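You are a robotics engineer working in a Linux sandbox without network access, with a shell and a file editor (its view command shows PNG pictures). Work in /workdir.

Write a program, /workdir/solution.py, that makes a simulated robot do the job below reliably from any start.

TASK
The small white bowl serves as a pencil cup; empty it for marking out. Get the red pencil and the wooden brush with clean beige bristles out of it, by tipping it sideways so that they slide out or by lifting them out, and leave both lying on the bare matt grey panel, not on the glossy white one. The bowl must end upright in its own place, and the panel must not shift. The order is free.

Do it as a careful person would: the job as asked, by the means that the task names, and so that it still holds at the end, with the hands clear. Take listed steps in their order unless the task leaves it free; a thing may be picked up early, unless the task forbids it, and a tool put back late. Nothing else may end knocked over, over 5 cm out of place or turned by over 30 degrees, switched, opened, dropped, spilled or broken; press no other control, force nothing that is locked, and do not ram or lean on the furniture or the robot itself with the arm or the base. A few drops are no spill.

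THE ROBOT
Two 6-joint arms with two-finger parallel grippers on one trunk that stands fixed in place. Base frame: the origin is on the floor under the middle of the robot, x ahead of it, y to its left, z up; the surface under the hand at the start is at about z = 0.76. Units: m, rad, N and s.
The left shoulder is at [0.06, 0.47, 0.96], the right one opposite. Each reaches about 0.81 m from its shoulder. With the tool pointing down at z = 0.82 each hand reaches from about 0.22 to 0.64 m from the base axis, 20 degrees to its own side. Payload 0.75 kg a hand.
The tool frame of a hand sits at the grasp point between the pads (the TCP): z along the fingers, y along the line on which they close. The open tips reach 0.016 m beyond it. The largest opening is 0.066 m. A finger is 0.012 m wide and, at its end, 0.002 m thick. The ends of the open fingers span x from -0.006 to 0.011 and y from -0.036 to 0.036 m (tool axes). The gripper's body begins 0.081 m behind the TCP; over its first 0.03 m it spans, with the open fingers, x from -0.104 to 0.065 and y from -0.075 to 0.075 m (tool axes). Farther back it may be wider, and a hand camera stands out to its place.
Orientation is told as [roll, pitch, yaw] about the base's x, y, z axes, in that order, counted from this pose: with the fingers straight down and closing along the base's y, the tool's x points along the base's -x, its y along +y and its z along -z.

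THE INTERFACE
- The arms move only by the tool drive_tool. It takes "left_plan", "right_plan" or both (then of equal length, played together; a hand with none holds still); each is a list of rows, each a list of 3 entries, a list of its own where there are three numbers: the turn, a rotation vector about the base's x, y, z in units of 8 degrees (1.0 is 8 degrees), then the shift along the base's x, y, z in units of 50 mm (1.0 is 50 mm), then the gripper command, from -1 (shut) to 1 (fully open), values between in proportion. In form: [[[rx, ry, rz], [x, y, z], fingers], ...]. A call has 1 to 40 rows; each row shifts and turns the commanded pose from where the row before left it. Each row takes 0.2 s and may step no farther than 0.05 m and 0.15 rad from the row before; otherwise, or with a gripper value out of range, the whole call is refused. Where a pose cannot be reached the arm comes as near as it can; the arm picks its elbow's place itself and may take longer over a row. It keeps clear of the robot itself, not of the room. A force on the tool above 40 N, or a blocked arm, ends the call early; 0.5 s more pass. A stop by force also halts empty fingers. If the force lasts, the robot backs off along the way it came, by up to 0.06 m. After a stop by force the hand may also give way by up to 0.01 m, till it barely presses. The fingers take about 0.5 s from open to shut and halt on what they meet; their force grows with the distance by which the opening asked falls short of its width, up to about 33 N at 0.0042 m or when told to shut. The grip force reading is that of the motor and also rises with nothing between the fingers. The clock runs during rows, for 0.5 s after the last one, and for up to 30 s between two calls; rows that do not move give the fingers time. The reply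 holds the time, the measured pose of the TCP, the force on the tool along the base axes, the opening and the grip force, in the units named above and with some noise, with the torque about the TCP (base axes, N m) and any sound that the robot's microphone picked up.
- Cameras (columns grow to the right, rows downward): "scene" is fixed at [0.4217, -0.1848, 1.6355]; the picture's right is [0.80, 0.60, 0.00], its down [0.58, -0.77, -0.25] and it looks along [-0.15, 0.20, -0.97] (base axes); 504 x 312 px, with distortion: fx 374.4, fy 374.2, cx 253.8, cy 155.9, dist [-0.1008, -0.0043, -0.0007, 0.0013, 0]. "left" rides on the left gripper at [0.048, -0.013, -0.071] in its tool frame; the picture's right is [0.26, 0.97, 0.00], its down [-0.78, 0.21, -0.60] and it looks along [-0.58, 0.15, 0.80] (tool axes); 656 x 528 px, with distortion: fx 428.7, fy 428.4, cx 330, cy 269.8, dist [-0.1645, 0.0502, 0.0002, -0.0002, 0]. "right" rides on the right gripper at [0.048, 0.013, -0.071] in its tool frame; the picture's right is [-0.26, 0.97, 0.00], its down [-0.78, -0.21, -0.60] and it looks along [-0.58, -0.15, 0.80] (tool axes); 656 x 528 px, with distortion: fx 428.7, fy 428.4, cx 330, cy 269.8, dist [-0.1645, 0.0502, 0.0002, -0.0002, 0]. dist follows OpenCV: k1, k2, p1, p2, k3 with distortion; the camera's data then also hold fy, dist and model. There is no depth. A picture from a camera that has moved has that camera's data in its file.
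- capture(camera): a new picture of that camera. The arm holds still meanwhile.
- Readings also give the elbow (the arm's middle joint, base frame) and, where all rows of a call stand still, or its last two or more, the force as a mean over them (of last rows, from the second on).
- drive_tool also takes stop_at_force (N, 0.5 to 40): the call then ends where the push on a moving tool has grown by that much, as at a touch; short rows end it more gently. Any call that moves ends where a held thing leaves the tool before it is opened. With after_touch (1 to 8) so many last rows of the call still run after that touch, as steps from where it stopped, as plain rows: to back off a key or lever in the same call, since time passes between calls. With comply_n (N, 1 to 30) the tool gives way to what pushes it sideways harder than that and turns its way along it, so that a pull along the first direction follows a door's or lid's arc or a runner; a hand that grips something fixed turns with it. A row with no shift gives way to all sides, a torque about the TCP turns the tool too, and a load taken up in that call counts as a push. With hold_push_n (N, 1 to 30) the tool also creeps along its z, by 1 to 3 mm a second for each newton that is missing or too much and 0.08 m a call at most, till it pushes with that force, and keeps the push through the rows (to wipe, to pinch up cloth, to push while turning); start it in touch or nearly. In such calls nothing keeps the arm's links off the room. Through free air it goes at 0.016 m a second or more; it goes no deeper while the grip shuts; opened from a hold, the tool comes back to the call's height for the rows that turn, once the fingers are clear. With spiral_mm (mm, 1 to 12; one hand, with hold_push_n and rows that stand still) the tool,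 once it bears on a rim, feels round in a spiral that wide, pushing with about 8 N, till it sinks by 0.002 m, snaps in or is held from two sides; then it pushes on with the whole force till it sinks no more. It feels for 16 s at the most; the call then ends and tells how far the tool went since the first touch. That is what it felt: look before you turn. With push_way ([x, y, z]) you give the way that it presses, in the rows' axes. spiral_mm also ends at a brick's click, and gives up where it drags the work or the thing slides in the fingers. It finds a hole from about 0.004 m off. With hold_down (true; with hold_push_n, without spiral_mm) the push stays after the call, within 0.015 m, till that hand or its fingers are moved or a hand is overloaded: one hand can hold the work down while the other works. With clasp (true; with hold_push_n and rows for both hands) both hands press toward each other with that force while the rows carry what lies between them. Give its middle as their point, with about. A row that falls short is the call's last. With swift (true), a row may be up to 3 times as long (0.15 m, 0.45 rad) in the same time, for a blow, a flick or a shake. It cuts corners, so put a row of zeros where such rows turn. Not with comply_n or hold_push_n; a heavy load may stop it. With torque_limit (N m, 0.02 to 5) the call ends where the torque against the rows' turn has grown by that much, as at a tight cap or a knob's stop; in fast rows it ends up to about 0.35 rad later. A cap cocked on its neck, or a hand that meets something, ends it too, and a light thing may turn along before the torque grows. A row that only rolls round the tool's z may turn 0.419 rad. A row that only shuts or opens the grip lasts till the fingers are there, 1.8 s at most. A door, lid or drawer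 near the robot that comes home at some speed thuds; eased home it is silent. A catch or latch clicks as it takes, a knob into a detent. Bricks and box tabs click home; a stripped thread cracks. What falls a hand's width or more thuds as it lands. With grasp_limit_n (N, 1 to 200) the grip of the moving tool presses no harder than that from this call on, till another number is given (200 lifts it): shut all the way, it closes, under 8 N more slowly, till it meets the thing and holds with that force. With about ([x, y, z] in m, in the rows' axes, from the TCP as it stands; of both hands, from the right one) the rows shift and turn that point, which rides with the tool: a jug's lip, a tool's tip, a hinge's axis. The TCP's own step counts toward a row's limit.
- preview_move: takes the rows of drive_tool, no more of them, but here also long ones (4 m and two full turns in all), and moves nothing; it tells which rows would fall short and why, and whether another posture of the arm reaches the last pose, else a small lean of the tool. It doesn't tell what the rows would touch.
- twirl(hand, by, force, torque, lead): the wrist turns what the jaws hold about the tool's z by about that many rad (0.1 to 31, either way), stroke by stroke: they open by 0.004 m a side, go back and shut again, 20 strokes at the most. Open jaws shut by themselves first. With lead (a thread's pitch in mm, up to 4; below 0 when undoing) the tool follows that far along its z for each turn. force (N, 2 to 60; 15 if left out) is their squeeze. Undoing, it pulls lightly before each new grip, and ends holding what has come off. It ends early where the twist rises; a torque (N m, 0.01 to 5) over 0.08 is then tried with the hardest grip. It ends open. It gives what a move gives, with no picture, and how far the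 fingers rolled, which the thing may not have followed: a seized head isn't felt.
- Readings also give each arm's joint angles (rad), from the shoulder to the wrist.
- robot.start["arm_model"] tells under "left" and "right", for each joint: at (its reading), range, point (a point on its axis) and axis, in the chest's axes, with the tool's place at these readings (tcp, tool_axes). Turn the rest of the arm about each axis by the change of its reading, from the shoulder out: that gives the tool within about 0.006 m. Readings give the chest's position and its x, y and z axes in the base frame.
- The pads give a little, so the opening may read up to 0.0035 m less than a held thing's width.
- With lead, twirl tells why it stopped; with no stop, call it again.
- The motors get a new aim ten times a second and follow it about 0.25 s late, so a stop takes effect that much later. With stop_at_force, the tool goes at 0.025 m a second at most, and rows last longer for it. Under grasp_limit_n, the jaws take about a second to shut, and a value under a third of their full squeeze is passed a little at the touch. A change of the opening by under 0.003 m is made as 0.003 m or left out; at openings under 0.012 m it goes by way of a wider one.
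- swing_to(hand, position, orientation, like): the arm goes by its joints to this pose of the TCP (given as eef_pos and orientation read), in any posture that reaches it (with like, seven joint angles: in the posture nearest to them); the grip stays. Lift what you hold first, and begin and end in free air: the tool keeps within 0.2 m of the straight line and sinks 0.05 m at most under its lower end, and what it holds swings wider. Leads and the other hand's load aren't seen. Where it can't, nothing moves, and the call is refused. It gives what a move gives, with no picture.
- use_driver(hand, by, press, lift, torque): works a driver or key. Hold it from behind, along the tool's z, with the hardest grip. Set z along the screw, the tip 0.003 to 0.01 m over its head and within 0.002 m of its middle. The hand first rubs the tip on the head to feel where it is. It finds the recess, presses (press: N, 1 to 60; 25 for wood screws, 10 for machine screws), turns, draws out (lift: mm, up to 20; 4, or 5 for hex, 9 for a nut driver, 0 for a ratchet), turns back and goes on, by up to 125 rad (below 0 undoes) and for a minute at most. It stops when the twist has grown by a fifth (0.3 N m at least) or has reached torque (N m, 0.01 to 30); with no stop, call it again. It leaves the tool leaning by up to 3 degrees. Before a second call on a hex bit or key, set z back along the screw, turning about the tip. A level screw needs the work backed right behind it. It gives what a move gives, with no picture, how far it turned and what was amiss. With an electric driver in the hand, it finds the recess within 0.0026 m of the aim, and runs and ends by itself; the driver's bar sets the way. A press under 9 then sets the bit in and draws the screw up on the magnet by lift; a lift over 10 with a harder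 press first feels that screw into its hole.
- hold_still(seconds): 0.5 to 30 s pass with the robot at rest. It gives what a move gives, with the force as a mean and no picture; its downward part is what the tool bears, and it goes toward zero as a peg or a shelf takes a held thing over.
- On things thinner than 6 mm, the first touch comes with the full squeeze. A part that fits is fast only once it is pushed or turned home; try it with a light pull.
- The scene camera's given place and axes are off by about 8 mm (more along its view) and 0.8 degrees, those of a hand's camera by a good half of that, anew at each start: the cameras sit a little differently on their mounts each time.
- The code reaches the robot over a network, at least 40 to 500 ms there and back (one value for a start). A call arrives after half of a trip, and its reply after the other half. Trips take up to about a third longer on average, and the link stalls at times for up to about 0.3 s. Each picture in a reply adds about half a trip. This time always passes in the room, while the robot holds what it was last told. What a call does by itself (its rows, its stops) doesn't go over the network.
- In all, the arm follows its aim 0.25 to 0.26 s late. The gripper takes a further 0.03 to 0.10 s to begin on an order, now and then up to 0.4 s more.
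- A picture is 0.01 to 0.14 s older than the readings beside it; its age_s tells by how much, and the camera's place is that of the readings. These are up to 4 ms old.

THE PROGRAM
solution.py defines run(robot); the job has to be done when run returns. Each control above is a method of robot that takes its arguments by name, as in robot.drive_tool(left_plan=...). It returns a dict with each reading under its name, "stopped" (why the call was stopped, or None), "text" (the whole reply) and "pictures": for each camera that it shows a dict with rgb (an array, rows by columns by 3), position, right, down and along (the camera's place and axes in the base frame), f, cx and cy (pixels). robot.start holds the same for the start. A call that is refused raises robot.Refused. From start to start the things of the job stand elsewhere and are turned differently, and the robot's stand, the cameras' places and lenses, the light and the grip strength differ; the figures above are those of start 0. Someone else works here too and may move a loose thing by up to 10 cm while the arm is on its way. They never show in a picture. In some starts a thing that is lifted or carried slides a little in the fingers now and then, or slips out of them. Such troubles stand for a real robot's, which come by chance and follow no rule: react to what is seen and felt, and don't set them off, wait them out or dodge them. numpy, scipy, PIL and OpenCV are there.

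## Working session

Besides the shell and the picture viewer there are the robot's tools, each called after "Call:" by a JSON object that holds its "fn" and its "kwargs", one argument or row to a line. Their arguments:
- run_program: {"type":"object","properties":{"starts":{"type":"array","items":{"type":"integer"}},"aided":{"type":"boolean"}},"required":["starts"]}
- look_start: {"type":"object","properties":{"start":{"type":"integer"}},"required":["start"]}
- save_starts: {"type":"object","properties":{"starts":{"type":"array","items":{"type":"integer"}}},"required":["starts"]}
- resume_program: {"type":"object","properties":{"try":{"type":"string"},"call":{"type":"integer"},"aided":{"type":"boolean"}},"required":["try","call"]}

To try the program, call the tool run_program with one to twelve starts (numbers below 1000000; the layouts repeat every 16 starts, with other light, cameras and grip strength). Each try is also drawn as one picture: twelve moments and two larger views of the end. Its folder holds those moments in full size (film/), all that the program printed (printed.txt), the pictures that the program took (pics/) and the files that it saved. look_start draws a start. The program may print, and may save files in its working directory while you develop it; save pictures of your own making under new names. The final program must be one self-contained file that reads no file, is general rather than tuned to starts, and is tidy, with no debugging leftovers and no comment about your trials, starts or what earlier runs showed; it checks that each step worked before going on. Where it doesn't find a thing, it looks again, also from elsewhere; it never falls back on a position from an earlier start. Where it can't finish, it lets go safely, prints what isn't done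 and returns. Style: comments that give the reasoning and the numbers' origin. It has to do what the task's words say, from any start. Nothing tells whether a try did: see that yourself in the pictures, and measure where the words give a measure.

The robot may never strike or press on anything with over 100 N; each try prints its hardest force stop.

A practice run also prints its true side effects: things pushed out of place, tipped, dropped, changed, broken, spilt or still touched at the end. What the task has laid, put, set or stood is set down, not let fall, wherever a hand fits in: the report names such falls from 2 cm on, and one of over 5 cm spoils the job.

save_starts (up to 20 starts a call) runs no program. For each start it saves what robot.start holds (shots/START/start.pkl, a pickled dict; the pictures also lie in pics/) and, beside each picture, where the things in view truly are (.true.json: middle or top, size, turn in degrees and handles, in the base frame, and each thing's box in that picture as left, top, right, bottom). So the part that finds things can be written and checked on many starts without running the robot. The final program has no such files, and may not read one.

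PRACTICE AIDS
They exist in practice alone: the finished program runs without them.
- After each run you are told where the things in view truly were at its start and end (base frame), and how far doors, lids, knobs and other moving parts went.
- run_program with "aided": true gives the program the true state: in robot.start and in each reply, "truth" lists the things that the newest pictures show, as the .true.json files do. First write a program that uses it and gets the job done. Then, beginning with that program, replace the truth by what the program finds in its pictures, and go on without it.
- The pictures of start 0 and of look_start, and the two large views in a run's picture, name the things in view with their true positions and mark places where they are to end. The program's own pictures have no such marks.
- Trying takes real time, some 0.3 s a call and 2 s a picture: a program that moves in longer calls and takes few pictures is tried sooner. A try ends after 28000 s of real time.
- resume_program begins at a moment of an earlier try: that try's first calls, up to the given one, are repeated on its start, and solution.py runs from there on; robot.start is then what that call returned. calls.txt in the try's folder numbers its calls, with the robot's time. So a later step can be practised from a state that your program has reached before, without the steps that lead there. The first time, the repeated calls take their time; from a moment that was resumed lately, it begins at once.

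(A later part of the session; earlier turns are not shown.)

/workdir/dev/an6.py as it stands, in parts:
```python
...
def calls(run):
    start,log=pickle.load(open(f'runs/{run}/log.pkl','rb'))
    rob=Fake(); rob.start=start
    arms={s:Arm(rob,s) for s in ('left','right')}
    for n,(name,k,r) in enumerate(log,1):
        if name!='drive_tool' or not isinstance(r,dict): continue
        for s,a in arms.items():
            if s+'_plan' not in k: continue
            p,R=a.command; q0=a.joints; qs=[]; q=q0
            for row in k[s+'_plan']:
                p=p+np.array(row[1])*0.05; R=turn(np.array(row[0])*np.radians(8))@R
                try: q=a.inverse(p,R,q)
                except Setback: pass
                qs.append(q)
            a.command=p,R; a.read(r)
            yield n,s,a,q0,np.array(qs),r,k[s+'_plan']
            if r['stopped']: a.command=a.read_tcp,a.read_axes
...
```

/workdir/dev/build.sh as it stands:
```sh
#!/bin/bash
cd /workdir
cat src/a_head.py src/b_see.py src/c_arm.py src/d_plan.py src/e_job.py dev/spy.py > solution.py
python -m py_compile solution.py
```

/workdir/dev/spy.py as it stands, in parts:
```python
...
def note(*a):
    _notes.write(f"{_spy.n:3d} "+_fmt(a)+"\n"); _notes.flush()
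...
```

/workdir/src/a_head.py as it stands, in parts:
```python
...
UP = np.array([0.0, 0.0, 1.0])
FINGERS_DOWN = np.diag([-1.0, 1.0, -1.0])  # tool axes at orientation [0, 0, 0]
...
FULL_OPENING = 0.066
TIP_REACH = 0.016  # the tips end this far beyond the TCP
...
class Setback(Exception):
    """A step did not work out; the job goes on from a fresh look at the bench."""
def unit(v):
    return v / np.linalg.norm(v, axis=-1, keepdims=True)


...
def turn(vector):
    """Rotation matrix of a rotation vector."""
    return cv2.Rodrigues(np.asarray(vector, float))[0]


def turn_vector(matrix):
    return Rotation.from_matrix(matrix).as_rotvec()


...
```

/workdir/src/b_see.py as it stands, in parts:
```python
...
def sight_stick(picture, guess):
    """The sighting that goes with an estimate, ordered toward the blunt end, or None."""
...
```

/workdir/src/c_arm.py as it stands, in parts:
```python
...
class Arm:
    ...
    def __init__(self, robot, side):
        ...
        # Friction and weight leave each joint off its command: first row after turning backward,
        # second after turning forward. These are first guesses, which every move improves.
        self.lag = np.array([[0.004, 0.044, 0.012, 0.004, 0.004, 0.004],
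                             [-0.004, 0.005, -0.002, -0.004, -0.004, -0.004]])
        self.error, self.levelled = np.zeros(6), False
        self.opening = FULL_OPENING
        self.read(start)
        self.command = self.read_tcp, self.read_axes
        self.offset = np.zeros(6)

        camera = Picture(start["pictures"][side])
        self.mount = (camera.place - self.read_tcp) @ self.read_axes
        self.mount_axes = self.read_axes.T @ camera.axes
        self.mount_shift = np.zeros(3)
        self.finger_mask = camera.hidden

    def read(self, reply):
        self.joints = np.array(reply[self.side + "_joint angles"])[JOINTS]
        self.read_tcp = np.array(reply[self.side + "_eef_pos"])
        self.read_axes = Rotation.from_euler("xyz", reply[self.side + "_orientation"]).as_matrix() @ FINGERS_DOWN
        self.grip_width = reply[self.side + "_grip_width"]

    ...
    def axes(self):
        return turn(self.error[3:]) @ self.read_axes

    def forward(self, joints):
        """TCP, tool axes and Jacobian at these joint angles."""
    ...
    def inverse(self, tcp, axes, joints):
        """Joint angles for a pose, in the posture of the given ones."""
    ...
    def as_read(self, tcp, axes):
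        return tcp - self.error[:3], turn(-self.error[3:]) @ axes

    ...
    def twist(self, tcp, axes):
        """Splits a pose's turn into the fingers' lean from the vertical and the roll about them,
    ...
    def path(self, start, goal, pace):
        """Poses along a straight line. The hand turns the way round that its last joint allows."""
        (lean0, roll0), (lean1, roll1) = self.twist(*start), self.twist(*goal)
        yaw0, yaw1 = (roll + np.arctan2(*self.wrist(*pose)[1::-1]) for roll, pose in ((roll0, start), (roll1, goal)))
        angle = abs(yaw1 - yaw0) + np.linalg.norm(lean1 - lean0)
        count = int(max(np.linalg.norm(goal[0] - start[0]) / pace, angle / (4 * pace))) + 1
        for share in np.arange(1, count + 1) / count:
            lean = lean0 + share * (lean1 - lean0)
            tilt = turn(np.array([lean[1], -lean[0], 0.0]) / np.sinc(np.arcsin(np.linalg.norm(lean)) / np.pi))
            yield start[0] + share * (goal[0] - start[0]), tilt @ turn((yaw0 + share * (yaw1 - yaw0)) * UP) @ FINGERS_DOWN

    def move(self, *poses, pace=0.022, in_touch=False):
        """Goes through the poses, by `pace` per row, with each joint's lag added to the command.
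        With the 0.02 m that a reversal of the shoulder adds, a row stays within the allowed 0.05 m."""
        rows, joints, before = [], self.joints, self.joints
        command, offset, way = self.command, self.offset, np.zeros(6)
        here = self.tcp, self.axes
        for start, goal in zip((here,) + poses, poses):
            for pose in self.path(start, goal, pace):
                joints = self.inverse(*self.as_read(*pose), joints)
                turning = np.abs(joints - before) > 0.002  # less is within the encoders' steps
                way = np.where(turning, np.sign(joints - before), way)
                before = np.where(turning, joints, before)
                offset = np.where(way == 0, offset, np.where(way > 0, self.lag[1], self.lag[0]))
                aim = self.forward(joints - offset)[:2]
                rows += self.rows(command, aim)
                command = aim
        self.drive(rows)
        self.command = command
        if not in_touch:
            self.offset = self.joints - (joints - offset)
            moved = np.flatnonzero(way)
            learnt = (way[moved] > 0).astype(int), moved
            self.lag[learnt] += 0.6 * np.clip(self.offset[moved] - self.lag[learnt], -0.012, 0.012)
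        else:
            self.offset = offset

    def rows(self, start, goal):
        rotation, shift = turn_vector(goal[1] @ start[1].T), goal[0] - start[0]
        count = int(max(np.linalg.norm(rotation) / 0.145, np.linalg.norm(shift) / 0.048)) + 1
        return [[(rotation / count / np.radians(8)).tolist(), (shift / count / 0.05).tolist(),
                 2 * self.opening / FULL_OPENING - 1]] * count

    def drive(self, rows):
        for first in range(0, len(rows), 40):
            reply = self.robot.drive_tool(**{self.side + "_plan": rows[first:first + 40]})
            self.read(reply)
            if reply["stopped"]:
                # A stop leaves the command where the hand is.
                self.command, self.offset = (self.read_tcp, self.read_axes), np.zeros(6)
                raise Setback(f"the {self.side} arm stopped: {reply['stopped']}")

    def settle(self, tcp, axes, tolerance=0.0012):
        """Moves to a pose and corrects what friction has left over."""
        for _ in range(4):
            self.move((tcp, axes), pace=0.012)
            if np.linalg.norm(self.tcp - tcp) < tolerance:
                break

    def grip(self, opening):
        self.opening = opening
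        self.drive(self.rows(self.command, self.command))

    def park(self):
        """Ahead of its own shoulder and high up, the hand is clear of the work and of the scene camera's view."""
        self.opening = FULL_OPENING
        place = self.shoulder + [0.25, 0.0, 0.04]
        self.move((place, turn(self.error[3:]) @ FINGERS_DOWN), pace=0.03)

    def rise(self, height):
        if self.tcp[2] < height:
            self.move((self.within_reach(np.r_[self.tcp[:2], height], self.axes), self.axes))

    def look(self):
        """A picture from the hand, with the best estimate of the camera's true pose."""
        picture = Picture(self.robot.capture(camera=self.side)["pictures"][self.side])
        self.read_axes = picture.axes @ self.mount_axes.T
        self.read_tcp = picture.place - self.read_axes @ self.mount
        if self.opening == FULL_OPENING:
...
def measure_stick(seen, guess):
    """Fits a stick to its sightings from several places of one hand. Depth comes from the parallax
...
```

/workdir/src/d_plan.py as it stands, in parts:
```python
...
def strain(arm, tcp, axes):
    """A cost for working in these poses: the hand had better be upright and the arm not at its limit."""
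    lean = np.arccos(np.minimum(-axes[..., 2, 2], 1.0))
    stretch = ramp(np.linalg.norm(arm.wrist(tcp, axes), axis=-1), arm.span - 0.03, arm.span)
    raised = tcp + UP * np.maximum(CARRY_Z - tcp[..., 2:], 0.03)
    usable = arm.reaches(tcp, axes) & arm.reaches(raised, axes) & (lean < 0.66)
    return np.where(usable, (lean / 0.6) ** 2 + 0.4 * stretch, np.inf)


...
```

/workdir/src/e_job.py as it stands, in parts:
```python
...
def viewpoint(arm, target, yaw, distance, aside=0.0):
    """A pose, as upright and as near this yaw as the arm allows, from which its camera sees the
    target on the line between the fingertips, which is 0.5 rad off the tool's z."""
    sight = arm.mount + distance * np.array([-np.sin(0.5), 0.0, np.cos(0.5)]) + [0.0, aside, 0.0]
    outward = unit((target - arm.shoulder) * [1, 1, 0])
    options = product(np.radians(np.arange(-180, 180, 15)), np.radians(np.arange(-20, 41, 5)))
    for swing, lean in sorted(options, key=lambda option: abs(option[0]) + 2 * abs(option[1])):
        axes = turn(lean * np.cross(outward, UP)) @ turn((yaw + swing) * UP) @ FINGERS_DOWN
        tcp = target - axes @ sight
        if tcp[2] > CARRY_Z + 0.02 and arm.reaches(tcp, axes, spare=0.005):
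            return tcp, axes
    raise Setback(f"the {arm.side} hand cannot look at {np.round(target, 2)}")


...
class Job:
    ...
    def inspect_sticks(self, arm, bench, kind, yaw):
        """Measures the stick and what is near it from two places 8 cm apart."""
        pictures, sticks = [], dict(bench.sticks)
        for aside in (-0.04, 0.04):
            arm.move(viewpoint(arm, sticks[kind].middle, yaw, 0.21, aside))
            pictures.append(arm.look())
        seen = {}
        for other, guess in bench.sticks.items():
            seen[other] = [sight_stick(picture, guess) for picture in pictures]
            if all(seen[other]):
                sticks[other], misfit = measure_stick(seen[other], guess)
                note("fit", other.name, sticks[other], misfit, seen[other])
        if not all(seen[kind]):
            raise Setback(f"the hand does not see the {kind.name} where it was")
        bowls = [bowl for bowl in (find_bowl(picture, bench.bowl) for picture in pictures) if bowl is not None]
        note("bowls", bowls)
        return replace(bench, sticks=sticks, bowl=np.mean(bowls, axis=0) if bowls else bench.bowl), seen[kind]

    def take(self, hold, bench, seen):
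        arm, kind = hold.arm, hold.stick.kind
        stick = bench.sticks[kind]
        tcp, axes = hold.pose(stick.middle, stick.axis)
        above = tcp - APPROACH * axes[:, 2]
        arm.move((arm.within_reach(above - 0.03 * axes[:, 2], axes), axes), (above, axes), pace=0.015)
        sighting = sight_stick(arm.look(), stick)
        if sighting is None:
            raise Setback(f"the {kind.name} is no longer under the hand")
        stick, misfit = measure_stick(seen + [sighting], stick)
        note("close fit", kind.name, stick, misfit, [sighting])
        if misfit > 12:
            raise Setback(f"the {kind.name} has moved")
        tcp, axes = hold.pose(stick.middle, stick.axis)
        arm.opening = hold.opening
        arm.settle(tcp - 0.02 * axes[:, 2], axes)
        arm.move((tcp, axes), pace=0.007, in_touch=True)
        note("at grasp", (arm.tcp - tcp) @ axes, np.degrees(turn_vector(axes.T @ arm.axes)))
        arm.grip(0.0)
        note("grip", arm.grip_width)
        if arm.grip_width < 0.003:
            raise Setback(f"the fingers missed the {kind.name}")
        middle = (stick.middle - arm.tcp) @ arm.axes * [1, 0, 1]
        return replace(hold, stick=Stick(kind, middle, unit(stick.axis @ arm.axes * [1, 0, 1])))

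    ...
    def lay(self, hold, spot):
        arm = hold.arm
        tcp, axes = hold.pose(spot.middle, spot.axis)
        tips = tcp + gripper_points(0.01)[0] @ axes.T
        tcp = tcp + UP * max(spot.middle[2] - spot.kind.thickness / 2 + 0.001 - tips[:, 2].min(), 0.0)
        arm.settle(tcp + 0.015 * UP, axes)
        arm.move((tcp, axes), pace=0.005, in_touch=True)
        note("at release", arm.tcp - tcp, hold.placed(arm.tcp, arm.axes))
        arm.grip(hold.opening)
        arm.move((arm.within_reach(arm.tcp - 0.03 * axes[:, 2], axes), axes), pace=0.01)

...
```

```bash
cd /workdir && cat > dev/an8.py <<'EOF'
exec(open('dev/an6.py').read().split("if __name__")[0])
run,side,lo,hi=sys.argv[1],sys.argv[2],int(sys.argv[3]),int(sys.argv[4])
D=[];way=np.zeros(6)
for n,s,a,q0,qs,r,rows in calls(run):
    if s!=side: continue
    qq=np.vstack([prev,qs]) if D or 'prev' in globals() else np.vstack([q0,qs]); prev=qs[-1]
    for j in range(6):
        d=np.diff(qq[:,j]); k=np.flatnonzero(np.abs(d)>0.003)
        if len(k): way[j]=np.sign(d[k[-1]])
    moved=np.abs(a.joints-q0)>0.008
    if lo<=n<=hi: D.append((n,a.command,a.joints.copy(),way.copy(),moved)); arm=a
def offs(x):
    return np.array([q-arm.inverse(p+x[:3],R@turn(x[3:6]),q) for n,(p,R),q,w,m in D])
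W=np.array([d[3] for d in D]); M=np.array([d[4] for d in D])
def res(x): return ((offs(x)-x[6:12]+W*x[12:18])*M).ravel()
f=least_squares(lambda x:np.r_[res(x),x[:12]*0.02],np.zeros(18),x_scale=0.01,loss='soft_l1',f_scale=0.004,diff_step=None,jac=lambda x:np.array([(np.r_[res(x+e*1e-3),(x+e*1e-3)[:12]*0.02]-np.r_[res(x-e*1e-3),(x-e*1e-3)[:12]*0.02])/2e-3 for e in np.eye(18)]).T)
print(f.x.reshape(3,6)*1e3)
for d,o,r in zip(D,offs(f.x),res(f.x).reshape(-1,6)): print(d[0],d[3].astype(int),o*1e3,r*1e3)
EOF
python dev/an8.py 007_start0 left 1 21; python dev/an8.py 007_start0 left 23 82; cat dev/arm0.py
```

```text
[[ -1.2  -0.1   8.4  16.3 -10.9  -1.6]
 [ -1.4  22.8  14.5  -1.5  -5.1  -4.4]
 [  1.9  18.2   9.0   3.2   3.1   4.6]]
1 [-1 -1  1  0 -1 -1] [ 8.6 22.5 -0.1 -0.5  0.7  4.1] [  8.1 -18.4  -5.6   1.1   2.7   3.9]
4 [ 1  1 -1 -1  1 -1] [-2.7  3.0 22.1  3.6 -6.3  3.7] [ 0.5 -1.5 -1.4  1.8  1.9  3.5]
5 [ 1  1 -1 -1  1 -1] [-3.0  2.8 29.4  2.6 -5.8 -0.2] [ 0.3 -1.7  5.9  0.9  2.5 -0.4]
7 [ 1  1 -1  1  1  1] [-4.5  5.0 23.4 -6.2 -8.2 -3.5] [-0.0  0.4 -0.1 -1.4  0.0  5.4]
9 [-1 -1  1 -1  1  1] [ -0.6  47.0  11.9  -0.2 -14.3 -10.3] [-1.1  6.0  6.4 -1.9 -6.1 -1.4]
10 [-1 -1  1 -1  1  1] [  1.2  41.6  12.2   0.3  -9.9 -11.1] [ 0.7  0.6  6.7 -1.4 -1.7 -2.2]
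12 [-1  1 -1  1  1 -1] [ 0.0  5.6 21.3 -1.8 -7.1 -3.2] [-0.5  1.0 -2.2  0.0  1.1 -3.4]
14 [-1  1  1  1 -1 -1] [-3.1  6.3  2.5 -3.9 -0.4 -2.9] [-3.6  1.8 -2.9  0.8  1.6 -3.1]
16 [ 1  1  1  1 -1 -1] [-4.1  3.7  9.3 -3.8 -6.7 -3.9] [-0.8 -0.9  0.0  0.0 -4.7 -0.0]
17 [-1  1  1  1  1 -1] [-1.9  6.7 11.3 -2.1 -3.8 -3.9] [-0.0  2.2  0.0  0.0  0.0 -0.0]
18 [-1  1 -1  1  1 -1] [-2.4  3.7 17.8 -0.2 -5.5 -4.6] [-0.0 -0.0 -0.0  0.0  0.0 -0.0]
19 [-1  1 -1  1  1 -1] [-2.9  2.8 21.5  1.8 -5.2 -5.5] [-0.0 -0.0 -0.0  0.0  0.0 -0.0]
20 [-1  1  1  1 -1 -1] [-4.2  3.4  4.2  2.4  1.2 -3.8] [-0.0 -1.1 -1.3  0.0  3.2 -0.0]
21 [-1  1  1  1 -1 -1] [-4.2  3.4  9.2 -0.6 -6.8 -0.8] [-0.0 -0.0  0.0  0.0 -4.8 -0.0]
[[ 3.0 -2.3  7.5 19.3 11.5 -5.2]
 [ 1.2 15.4  5.6 -0.5 11.5 -6.5]
 [ 1.3 21.6  6.6  2.9  0.8  4.7]]
23 [ 1 -1 -1 -1  1  1] [-0.9 36.2 14.9  2.5  3.5 -9.7] [-0.0 -0.8  2.6  0.0 -7.1  0.0]
24 [-1 -1  1 -1  1 -1] [ 3.7 13.6 -7.7  1.8 14.1  0.9] [  1.2 -23.4  -6.7  -0.6   3.4   2.7]
27 [ 1  1 -1 -1 -1 -1] [ 0.5 -6.3 25.9 -0.6  1.6 -1.8] [  0.7  -0.1  13.7  -3.0 -10.8  -0.0]
28 [ 1  1 -1 -1  1 -1] [ -2.5 -11.1  33.7   2.2  -5.3  -1.4] [-2.3 -4.8 21.5 -0.2 -0.0  0.4]
30 [ 1 -1  1 -1  1  1] [  1.2  41.8   0.2   1.6   3.8 -15.7] [ 1.4  4.8  1.2 -0.8 -6.8 -4.5]
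31 [ 1 -1  1 -1  1  1] [  5.3  43.9  -3.1   1.8   4.7 -11.4] [ 5.5  6.9 -2.1 -0.6 -5.9 -0.1]
33 [-1  1 -1 -1  1 -1] [ 2.9 11.2 -2.3  1.7 12.9  0.9] [  0.4  17.4 -14.5  -0.0   2.3   2.7]
35 [-1  1  1  1 -1 -1] [ 3.1 -3.9 -1.4 -2.7 12.5 -3.7] [ 0.6  2.4 -0.4  0.7  0.2 -1.9]
37 [-1  1  1 -1 -1 -1] [-0.3 -7.0  2.9  6.6  9.4 -5.5] [-2.8 -0.8  3.8  0.0 -3.0 -0.0]
38 [-1  1 -1 -1 -1  1] [ -2.2  -2.3  11.2   2.8   9.9 -10.6] [-0.0  4.0 -0.0  0.0 -0.0  0.0]
39 [-1  1 -1 -1 -1  1] [-0.0 -0.4  7.8 -0.5 10.2 -5.6] [-0.0  0.0 -0.0 -0.0 -0.0  0.0]
40 [-1  1  1  1 -1 -1] [ 1.0 -7.0 -3.3 -3.1 12.0  1.8] [-0.0 -0.8 -2.4  0.3 -0.3  0.0]
41 [-1  1  1  1 -1 -1] [ 1.0 -5.0 -2.3 -3.1 12.0  1.8] [-0.0  0.0 -0.0  0.0 -0.0  0.0]
42 [-1 -1 -1 -1  1  1] [  0.1  42.1   4.9   5.2   7.7 -12.5] [-0.0  5.1 -7.3  0.0 -2.9 -1.3]
43 [ 1  1 -1 -1  1 -1] [-2.8  0.5  8.3  4.9 11.2 -0.1] [-2.6  6.7 -0.0  2.5  0.6  1.7]
44 [ 1  1 -1 -1  1 -1] [ 0.5 -3.2 13.9  5.3 11.8  0.6] [ 0.7  3.1  1.7  2.9  1.1  2.3]
46 [ 1  1  1 -1 -1  1] [  0.6   3.9 -14.1   4.7  22.9 -12.3] [  0.0  10.2 -13.1   2.3  10.5  -1.0]
47 [ 1 -1  1  1 -1  1] [ 0.5 43.6  5.6  0.9  6.6 -9.6] [ 0.0  0.0  6.5  0.0 -5.7  1.7]
48 [ 1 -1  1  1 -1  1] [  0.5  48.2  -0.5   2.5  10.2 -12.2] [ 0.0  0.0  0.0  0.0 -0.0 -0.0]
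49 [ 1 -1  1  1 -1  1] [  0.5  48.8  -3.5   4.1  15.8 -14.9] [ 0.0  0.0 -0.0  0.0  0.0 -0.0]
50 [ 1 -1  1 -1 -1  1] [  0.5  34.0 -14.6   7.7  23.4 -15.1] [ 0.0 -0.0 -0.0  0.0 11.1 -3.8]
51 [ 1 -1  1 -1 -1  1] [  0.5  34.0  -7.6   0.7  14.4 -11.1] [ 0.0 -0.0 -0.0 -0.0  2.1  0.0]
52 [ 1 -1  1  1  1 -1] [ 0.1 50.3 -2.7 -2.6 14.4 -1.7] [ 0.3 13.3 -1.8  0.0  3.7  0.1]
53 [ 1 -1 -1  1  1 -1] [ 1.2 33.6 22.4  2.8  4.7 -5.9] [ 0.0 -3.4 10.1  0.0 -6.0 -4.1]
54 [-1  1 -1  1  1  1] [  7.2 -15.2   7.0  -4.0  14.9  -7.5] [ 4.7 -9.0 -5.2 -0.6  4.2  3.8]
57 [ 1  1 -1 -1  1  1] [  1.1  -4.3  14.8   2.1  10.0 -10.0] [ 1.3  1.9  2.5 -0.4 -0.6  1.3]
59 [-1  1 -1 -1  1 -1] [  2.5 -14.0  24.5   4.5   6.0  -4.2] [ 0.0 -7.7 12.3  2.1 -4.7 -2.4]
61 [-1  1 -1 -1  1 -1] [ 2.4 -9.3 18.6  0.5 13.5 -1.9] [-0.1 -3.1  6.4 -2.0  2.9 -0.2]
63 [-1  1  1 -1 -1  1] [  3.3  -2.4  -5.7   5.2  16.6 -13.5] [ 0.8  3.8 -4.8  2.8  4.3 -2.2]
65 [-1  1  1 -1 -1  1] [  3.9  -2.0  -4.2   2.0  13.7 -11.9] [ 0.0  0.0 -3.2 -0.4  1.3 -0.6]
66 [-1  1 -1  1  1  1] [  4.1  -1.5  10.8  -0.6   7.8 -10.8] [ 0.0  0.0 -1.5  0.0 -0.0  0.0]
67 [-1  1 -1 -1  1  1] [ -1.6   1.5   5.9   4.3   9.5 -11.5] [-0.0  0.0 -6.4  0.0 -1.2 -0.0]
68 [ 1 -1  1 -1  1  1] [ -6.2  44.2  -6.8   1.5   8.7 -12.1] [-0.0  7.2 -5.8 -0.0 -0.0 -0.0]
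69 [-1  1  1 -1 -1  1] [ 2.5 -5.4  2.8  1.1  9.3 -9.0] [ 0.0  0.8  3.7 -0.0 -3.0  0.0]
70 [-1  1  1 -1 -1  1] [ 2.5 -5.4  2.7  1.1  8.3 -9.0] [ 0.0  0.0  0.0 -0.0 -0.0  0.0]
71 [-1 -1 -1 -1  1 -1] [ 1.2 40.6 10.3 -0.4 10.9 -1.2] [-0.0  3.6 -2.0 -0.0  0.2  0.6]
72 [ 1 -1  1  1 -1 -1] [-6.3 31.8  0.5 -1.7 15.0 -3.4] [-6.1 -5.2  1.4  1.7  2.7 -1.7]
74 [ 1  1  1  1 -1 -1] [ -3.1 -13.4   4.8  -8.1  11.4   0.2] [-0.0 -7.1  5.8 -4.7 -0.9  1.9]
75 [ 1  1 -1  1  1 -1] [-2.4 -8.6 14.0 -4.4 12.2 -0.7] [-0.0 -2.4  0.0 -0.0  1.5  0.0]
76 [ 1  1 -1  1  1 -1] [-1.8 -6.0 15.3 -2.3 10.8 -1.4] [-0.0  0.0  0.0  0.0  0.0  0.0]
77 [ 1 -1 -1  1  1 -1] [-1.1 36.7 11.9 -4.8 12.7 -0.3] [-0.0 -0.3 -0.3 -0.0  0.0  0.0]
78 [ 1  1  1  1 -1 -1] [ -0.5 -14.7   9.0  -2.2   7.9  -1.1] [-0.0 -8.5 10.0  1.2 -4.4  0.7]
79 [ 1  1  1  1 -1 -1] [ -0.5 -14.7   9.0  -0.2  10.9  -1.1] [-0.0 -0.0  0.0  0.0 -0.0  0.0]
80 [-1 -1  1 -1  1  1] [-0.1 32.9  8.6  0.7  9.8 -9.8] [-2.6 -4.1  9.5 -1.7 -0.8  1.5]
81 [-1 -1 -1 -1  1  1] [ 0.6 34.4  6.4 -1.7 12.9 -2.8] [-0.0 -2.6 -5.8 -4.1  2.3  8.4]
82 [-1 -1 -1 -1  1 -1] [ 1.0 19.2 -8.3  3.5 20.4 -6.7] [ -1.5 -17.8 -20.5   1.1   9.7  -4.9]
class Arm:
    def __init__(s,robot,side):
        s.robot,s.side=robot,side; s.K=Kin(robot.start,side); s.g=1.0
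        s.take(robot.start); s.p,s.R=s.pr.copy(),s.Rr.copy()
    def take(s,r):
        s.r=r; s.pr=np.array(r[s.side+'_eef_pos']); s.Rr=rpy2R(r[s.side+'_orientation']); s.q=np.array(r[s.side+'_joint angles'])[J]
    def go(s,p,R,g=None,step=0.03):
        if g is not None: s.g=g
        p=np.array(p,float); w=logr(R@s.R.T); d=p-s.p
        n=int(max(np.linalg.norm(d)/step,np.linalg.norm(w)/0.14))+1
        r=s.robot.drive_tool(**{s.side+'_plan':[[(w/n/np.radians(8)).tolist(),(d/n/0.05).tolist(),s.g]]*n})
        if r['stopped']: print('stopped',r['stopped'])
        s.p,s.R=p,R; s.take(r); return r
def thing(r,name):
    return [t for t in r['truth'] if t['name']==name]
def pose(yaw,pitch=0,roll=0):
    "yaw about z; pitch>0 leans the fingers toward the tool's -x"
    return rv([0,0,yaw])@DOWN@rv([0,-pitch,0])@rv([roll,0,0])
```

```bash
cd /workdir && python - <<'EOF'
p='src/c_arm.py'; s=open(p).read()
i=s.index('    def move(self'); j=s.index('    def rows(self')
s=s[:i]+'''    def move(self, *poses, pace=0.022, learn=True):
        """Goes through the poses, by `pace` per row, with each joint's lag added to the command.
        With the 0.02 m that a reversal of the shoulder adds, a row stays within the allowed 0.05 m."""
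        rows, joints, before = [], self.joints, self.joints
        command, offset, way = self.command, self.offset, np.zeros(6)
        here = self.tcp, self.axes
        for start, goal in zip((here,) + poses, poses):
            for pose in self.path(start, goal, pace):
                joints = self.inverse(*self.as_read(*pose), joints)
                turning = np.abs(joints - before) > 0.002  # less is within the encoders' steps
                way = np.where(turning, np.sign(joints - before), way)
                before = np.where(turning, joints, before)
                offset = np.where(way == 0, offset, np.where(way > 0, self.lag[1], self.lag[0]))
                aim = self.forward(joints - offset)[:2]
                rows += self.rows(command, aim)
                command = aim
        self.drive(rows)
        self.command, self.offset = command, offset + self.joints - joints
        if learn and self.in_step:
            moved = np.flatnonzero(way)
            learnt = (way[moved] > 0).astype(int), moved
            self.lag[learnt] += 0.7 * np.clip(self.offset[moved] - self.lag[learnt], -0.015, 0.015)

    def approach(self, tcp, axes, direction, stops):
        """Comes up to a pose along a direction, halting at these distances before it. Each leg makes
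        up for what the last one left over, and no joint has to reverse through its friction."""
        for distance in stops:
            self.move((tcp - distance * direction, axes), pace=0.012 if distance > 0.01 else 0.005, learn=distance > 0)

'''+s[j:]
i=s.index('    def settle(self'); j=s.index('    def grip(self')
s=s[:i]+s[j:]
s=s.replace('''                # A stop leaves the command where the hand is.
                self.command, self.offset = (self.read_tcp, self.read_axes), np.zeros(6)
''','''                # A stop leaves the command about where the hand is.
                self.command, self.offset, self.in_step = (self.read_tcp, self.read_axes), np.zeros(6), False
''')
s=s.replace('''        self.offset = np.zeros(6)

        camera''','''        self.offset, self.in_step = np.zeros(6), False  # in step: the robot's command is known exactly

        camera''')
i=s.index('    def park(self'); j=s.index('    def rise(self')
s=s[:i]+'''    def park(self):
        """Ahead of its own shoulder and high up, the hand is clear of the work and of the scene camera's
        view. Rows only add to a command that is not told; a swing to the same place makes it known."""
        place = self.shoulder + [0.25, 0.0, 0.04]
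        if np.linalg.norm(self.read_tcp - place) > 0.04 or self.opening < FULL_OPENING:
            self.opening = FULL_OPENING
            self.move((place + self.error[:3], turn(self.error[3:]) @ FINGERS_DOWN), pace=0.03, learn=False)
        if not self.in_step:
            reply = self.robot.swing_to(hand=self.side, position=place.tolist(), orientation=[0.0, 0.0, 0.0],
                                        like=np.insert(self.joints, 2, 0.0).tolist())
            self.read(reply)
            self.command, self.in_step = (place, FINGERS_DOWN), not reply["stopped"]
            self.offset = self.joints - self.inverse(*self.command, self.joints)

'''+s[j:]
s=s.replace("angle / (4 * pace)","angle / (5 * pace)")
open(p,'w').write(s)

p='src/d_plan.py'; s=open(p).read()
s=s.replace("return np.where(usable, (lean / 0.6) ** 2 + 0.4 * stretch, np.inf)","return np.where(usable, (lean / 0.6) ** 2 + 0.4 * stretch + 0.06 * arm.twist(tcp, axes)[1] ** 2, np.inf)")
s=s.replace("the hand had better be upright and the arm not at its limit","the hand had better be upright and untwisted, the arm not stretched")
open(p,'w').write(s)

p='src/e_job.py'; s=open(p).read()
s=s.replace('''    target on the line between the fingertips, which is 0.5 rad off the tool's z."""
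    sight = arm.mount + distance * np.array([-np.sin(0.5), 0.0, np.cos(0.5)]) + [0.0, aside, 0.0]''','''    target midway between the fingertips, or that far aside."""
    sight = arm.mount + distance * unit(TIP_REACH * UP - arm.mount) + [0.0, aside, 0.0]''')
i=s.index('        """Measures the stick and what'); j=s.index('        bowls = [')
s=s[:i]+'''        """Measures the stick and what is near it. The first picture centres it between the fingers;
        two more, 6 cm apart, give its height."""
        pictures, sticks, seen = [], dict(bench.sticks), {other: [] for other in bench.sticks}
        for distance, aside in ((0.24, 0.0), (0.20, -0.03), (0.20, 0.03)):
            arm.move(viewpoint(arm, sticks[kind].middle, yaw, distance, aside))
            pictures.append(arm.look())
            for other, guess in bench.sticks.items():
                sighting = sight_stick(pictures[-1], sticks[other])
                if sighting:
                    seen[other].append(sighting)
                    sticks[other], misfit = measure_stick(seen[other], guess)
                    if len(pictures) == 3: note("fit", other.name, sticks[other], misfit, seen[other])
            if len(seen[kind]) < len(pictures):
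                raise Setback(f"the hand does not see the {kind.name} where it was")
'''+s[j:]
s=s.replace('''        arm.settle(tcp - 0.02 * axes[:, 2], axes)
        arm.move((tcp, axes), pace=0.007, in_touch=True)
        note("at grasp", (arm.tcp - tcp) @ axes, np.degrees(turn_vector(axes.T @ arm.axes)))''','''        arm.approach(tcp, axes, axes[:, 2], (0.02, 0.006, 0.0))
        note("at grasp", np.r_[(arm.tcp - tcp) @ axes, turn_vector(axes.T @ arm.axes)])''')
s=s.replace('''        arm.settle(tcp + 0.015 * UP, axes)
        arm.move((tcp, axes), pace=0.005, in_touch=True)
''','''        arm.approach(tcp, axes, -UP, (0.025, 0.007, 0.0))
''')
open(p,'w').write(s)

p='dev/an6.py'; s=open(p).read()
s=s.replace("        if name!='drive_tool' or","        if name=='swing_to' and isinstance(r,dict):\n            a=arms[k['hand']]; a.command=np.array(k['position']),Rotation.from_euler('xyz',k['orientation']).as_matrix()@FINGERS_DOWN; a.read(r)\n        if name!='drive_tool' or")
open(p,'w').write(s)
EOF
dev/build.sh
```

```text
(no output)
```

Call:
{"fn": "run_program", "kwargs": {
  "starts": [0,1,2,3],
  "aided": true
}}

```text
start 0: the program ran to its end; ended at 178 s after 83 calls; force stops 0; side effects: none; picture: runs/008_start0/film.png
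truly, at the start (base frame, m): pencil middle [0.435, 0.149, 0.81], turned -90.0 degrees; bare panel top [0.348, -0.121, 0.768], turned -72.0 degrees; paint brush middle [0.46, 0.149, 0.809], turned -93.0 degrees; bare panel middle [0.348, -0.121, 0.764], turned -70.0 degrees; small bowl middle [0.45, 0.11, 0.786], turned -90.0 degrees; painted board middle [0.655, -0.064, 0.764], turned -91.0 degrees; unpainted slat middle [0.58, 0.35, 0.764], turned -89.0 degrees; pink-and-green slat middle [0.682, -0.038, 0.772], turned -90.0 degrees; red-streaked slat middle [0.682, -0.072, 0.772], turned -92.0 degrees; blue-dabbed slat middle [0.681, -0.105, 0.772], turned -91.0 degrees; red-blotched slat middle [0.682, -0.009, 0.772], turned -88.0 degrees; red-tipped slat middle [0.677, -0.132, 0.772], turned -92.0 degrees
truly, at the end (base frame, m): pencil middle [0.319, 0.061, 0.764], turned -123.0 degrees; bare panel top [0.348, -0.121, 0.768], turned -72.0 degrees; paint brush middle [0.335, -0.098, 0.772], turned -5.0 degrees; small bowl middle [0.45, 0.11, 0.786], turned -90.0 degrees; bare panel middle [0.348, -0.121, 0.764], turned -70.0 degrees; unpainted slat middle [0.58, 0.446, 0.764], turned -87.0 degrees; unpainted slat middle [0.586, 0.494, 0.764], turned -90.0 degrees; unpainted slat middle [0.58, 0.542, 0.764], turned -91.0 degrees; unpainted slat middle [0.586, 0.398, 0.764], turned -90.0 degrees; unpainted slat middle [0.58, 0.35, 0.764], turned -89.0 degrees; painted board middle [0.655, -0.064, 0.764], turned -91.0 degrees; red-blotched slat middle [0.682, -0.009, 0.772], turned -88.0 degrees; pink-and-green slat middle [0.682, -0.038, 0.772], turned -90.0 degrees; red-streaked slat middle [0.682, -0.072, 0.772], turned -92.0 degrees; blue-dabbed slat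 middle [0.681, -0.105, 0.772], turned -91.0 degrees; red-tipped slat middle [0.677, -0.132, 0.772], turned -92.0 degrees
Setback: the right hand cannot look at [0.32 0.06 0.76]
Setback: the right hand cannot look at [0.32 0.06 0.76]
Setback: the right hand cannot look at [0.33 0.06 0.76]
Not done: pencil

start 1: the program ran to its end; ended at 87 s after 62 calls; force stops 0; side effects: none; picture: runs/008_start1/film.png
truly, at the start (base frame, m): pencil middle [0.435, 0.049, 0.81], turned -90.0 degrees; bare panel top [0.393, -0.197, 0.768], turned 155.0 degrees; paint brush middle [0.46, 0.049, 0.809], turned -93.0 degrees; bare panel middle [0.393, -0.197, 0.764], turned 157.0 degrees; small bowl middle [0.45, 0.01, 0.786], turned -90.0 degrees; unpainted slat middle [0.58, 0.25, 0.764], turned -89.0 degrees; unpainted slat middle [0.586, 0.298, 0.764], turned -90.0 degrees; painted board middle [0.655, -0.164, 0.764], turned -91.0 degrees; unpainted slat middle [0.58, 0.346, 0.764], turned -87.0 degrees; red-streaked slat middle [0.682, -0.172, 0.772], turned -92.0 degrees; pink-and-green slat middle [0.682, -0.139, 0.772], turned -90.0 degrees; blue-dabbed slat middle [0.681, -0.205, 0.772], turned -91.0 degrees; red-tipped slat middle [0.677, -0.232, 0.772], turned -92.0 degrees; red-blotched slat middle [0.682, -0.109, 0.772], turned -88.0 degrees; unpainted slat middle [0.586, 0.394, 0.764], turned -90.0 degrees; paper sheet middle [0.65, -0.35, 0.76], its own corners [[0.501, -0.245, 0.76], [0.501, -0.455, 0.761], [0.798, -0.455, 0.761], [0.798, -0.245, 0.76]], 100% lying open
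truly, at the end (base frame, m): pencil middle [0.409, -0.202, 0.772], turned -134.0 degrees; paint brush middle [0.46, 0.049, 0.809], turned -93.0 degrees; small bowl middle [0.45, 0.01, 0.786], turned -90.0 degrees; bare panel middle [0.391, -0.195, 0.764], turned 156.0 degrees; red-blotched slat middle [0.682, -0.109, 0.772], turned -88.0 degrees; painted board middle [0.655, -0.164, 0.764], turned -91.0 degrees; pink-and-green slat middle [0.682, -0.139, 0.772], turned -90.0 degrees; red-streaked slat middle [0.682, -0.172, 0.772], turned -92.0 degrees; blue-dabbed slat middle [0.681, -0.205, 0.772], turned -91.0 degrees; unpainted slat middle [0.58, 0.25, 0.764], turned -89.0 degrees; red-tipped slat middle [0.677, -0.232, 0.772], turned -92.0 degrees; lid middle [0.78, 0.06, 0.806], turned -90.0 degrees; red paint pot middle [0.78, 0.06, 0.784], turned -90.0 degrees; unpainted slat middle [0.58, 0.442, 0.764], turned -91.0 degrees; unpainted slat middle [0.586, 0.298, 0.764], turned -90.0 degrees; unpainted slat middle [0.586, 0.394, 0.764], turned -90.0 degrees
Setback: the right hand has no room at the brush
Setback: the right hand has no room at the brush
Setback: the right hand has no room at the brush
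Not done: brush

start 2: the program ran to its end; ended at 150 s after 89 calls; force stops 0; side effects: none; picture: runs/008_start2/film.png
truly, at the start (base frame, m): pencil middle [0.485, 0.049, 0.81], turned -90.0 degrees; bare panel top [0.465, -0.208, 0.768], turned -109.0 degrees; paint brush middle [0.51, 0.049, 0.809], turned -93.0 degrees; bare panel middle [0.465, -0.208, 0.764], turned -107.0 degrees; small bowl middle [0.5, 0.01, 0.786], turned -90.0 degrees; unpainted slat middle [0.63, 0.25, 0.764], turned -89.0 degrees; unpainted slat middle [0.636, 0.298, 0.764], turned -90.0 degrees; unpainted slat middle [0.63, 0.346, 0.764], turned -87.0 degrees; painted board middle [0.705, -0.164, 0.764], turned -91.0 degrees; unpainted slat middle [0.636, 0.394, 0.764], turned -90.0 degrees; red-tipped slat middle [0.727, -0.232, 0.772], turned -92.0 degrees; blue-dabbed slat middle [0.731, -0.205, 0.772], turned -91.0 degrees; red-streaked slat middle [0.732, -0.172, 0.772], turned -92.0 degrees; pink-and-green slat middle [0.732, -0.139, 0.772], turned -90.0 degrees; paper sheet middle [0.7, -0.35, 0.76], its own corners [[0.551, -0.245, 0.76], [0.551, -0.455, 0.761], [0.848, -0.455, 0.761], [0.848, -0.245, 0.76]], 100% lying open; red-blotched slat middle [0.732, -0.109, 0.772], turned -88.0 degrees
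truly, at the end (base frame, m): pencil middle [0.469, -0.191, 0.772], turned -179.0 degrees; bare panel top [0.465, -0.204, 0.768], turned -109.0 degrees; paint brush middle [0.319, -0.042, 0.764], turned -88.0 degrees; small bowl middle [0.5, 0.01, 0.786], turned -89.0 degrees; bare panel middle [0.465, -0.204, 0.764], turned -107.0 degrees; unpainted slat middle [0.63, 0.442, 0.764], turned -91.0 degrees; unpainted slat middle [0.636, 0.394, 0.764], turned -90.0 degrees; unpainted slat middle [0.63, 0.346, 0.764], turned -87.0 degrees; unpainted slat middle [0.636, 0.298, 0.764], turned -90.0 degrees; painted board middle [0.705, -0.164, 0.764], turned -91.0 degrees
Setback: the right hand has no room at the brush
Setback: the brush has moved
Setback: the right hand cannot look at [ 0.32 -0.04  0.77]
Not done: brush

start 3: the program ran to its end; ended at 111 s after 77 calls; force stops 0; side effects: none; picture: runs/008_start3/film.png
truly, at the start (base frame, m): pencil middle [0.435, 0.049, 0.81], turned -90.0 degrees; bare panel top [0.321, -0.201, 0.768], turned -102.0 degrees; paint brush middle [0.46, 0.049, 0.809], turned -93.0 degrees; small bowl middle [0.45, 0.01, 0.786], turned -90.0 degrees; bare panel middle [0.321, -0.201, 0.764], turned -100.0 degrees; unpainted slat middle [0.58, 0.25, 0.764], turned -89.0 degrees; unpainted slat middle [0.586, 0.298, 0.764], turned -90.0 degrees; unpainted slat middle [0.58, 0.346, 0.764], turned -87.0 degrees; unpainted slat middle [0.586, 0.394, 0.764], turned -90.0 degrees; unpainted slat middle [0.58, 0.442, 0.764], turned -91.0 degrees; painted board middle [0.655, -0.164, 0.764], turned -91.0 degrees; lid middle [0.78, 0.15, 0.806], turned -90.0 degrees; red-tipped slat middle [0.677, -0.232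, 0.772], turned -92.0 degrees; paper sheet middle [0.65, -0.35, 0.76], its own corners [[0.502, -0.245, 0.76], [0.502, -0.455, 0.761], [0.798, -0.455, 0.761], [0.799, -0.245, 0.76]], 100% lying open; blue-dabbed slat middle [0.681, -0.205, 0.772], turned -91.0 degrees; glued panel middle [0.657, -0.343, 0.764], turned -88.0 degrees
truly, at the end (base frame, m): pencil middle [0.315, -0.223, 0.772], turned -165.0 degrees; bare panel top [0.321, -0.201, 0.768], turned -102.0 degrees; paint brush middle [0.327, -0.18, 0.772], turned -170.0 degrees; glue brush middle [0.54, -0.513, 0.764], turned 38.0 degrees; veined round pebble middle [0.491, -0.64, 0.767], turned 66.0 degrees; chipped pebble middle [0.506, -0.64, 0.768], turned 111.0 degrees; small veined angular pebble middle [0.515, -0.63, 0.767], turned 22.0 degrees; round pebble middle [0.5, -0.656, 0.769], turned -29.0 degrees; unpainted slat middle [0.58, 0.442, 0.764], turned -91.0 degrees; bare panel middle [0.321, -0.201, 0.764], turned -100.0 degrees; large angular pebble middle [0.529, -0.641, 0.771], turned -136.0 degrees; speckled round pebble middle [0.5, -0.673, 0.767], turned -142.0 degrees; unpainted slat middle [0.586, 0.394, 0.764], turned -90.0 degrees; veined angular pebble middle [0.519, -0.664, 0.767], turned 40.0 degrees; long pebble middle [0.552, -0.63, 0.767], turned 14.0 degrees; speckled long pebble middle [0.512, -0.679, 0.766], turned 34.0 degrees
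Setback: the right arm stopped: stopped in row 8 (right hand): the held thing left the tool; the commanded pose is now the measured one
The pencil and the brush lie on the grey panel.
```

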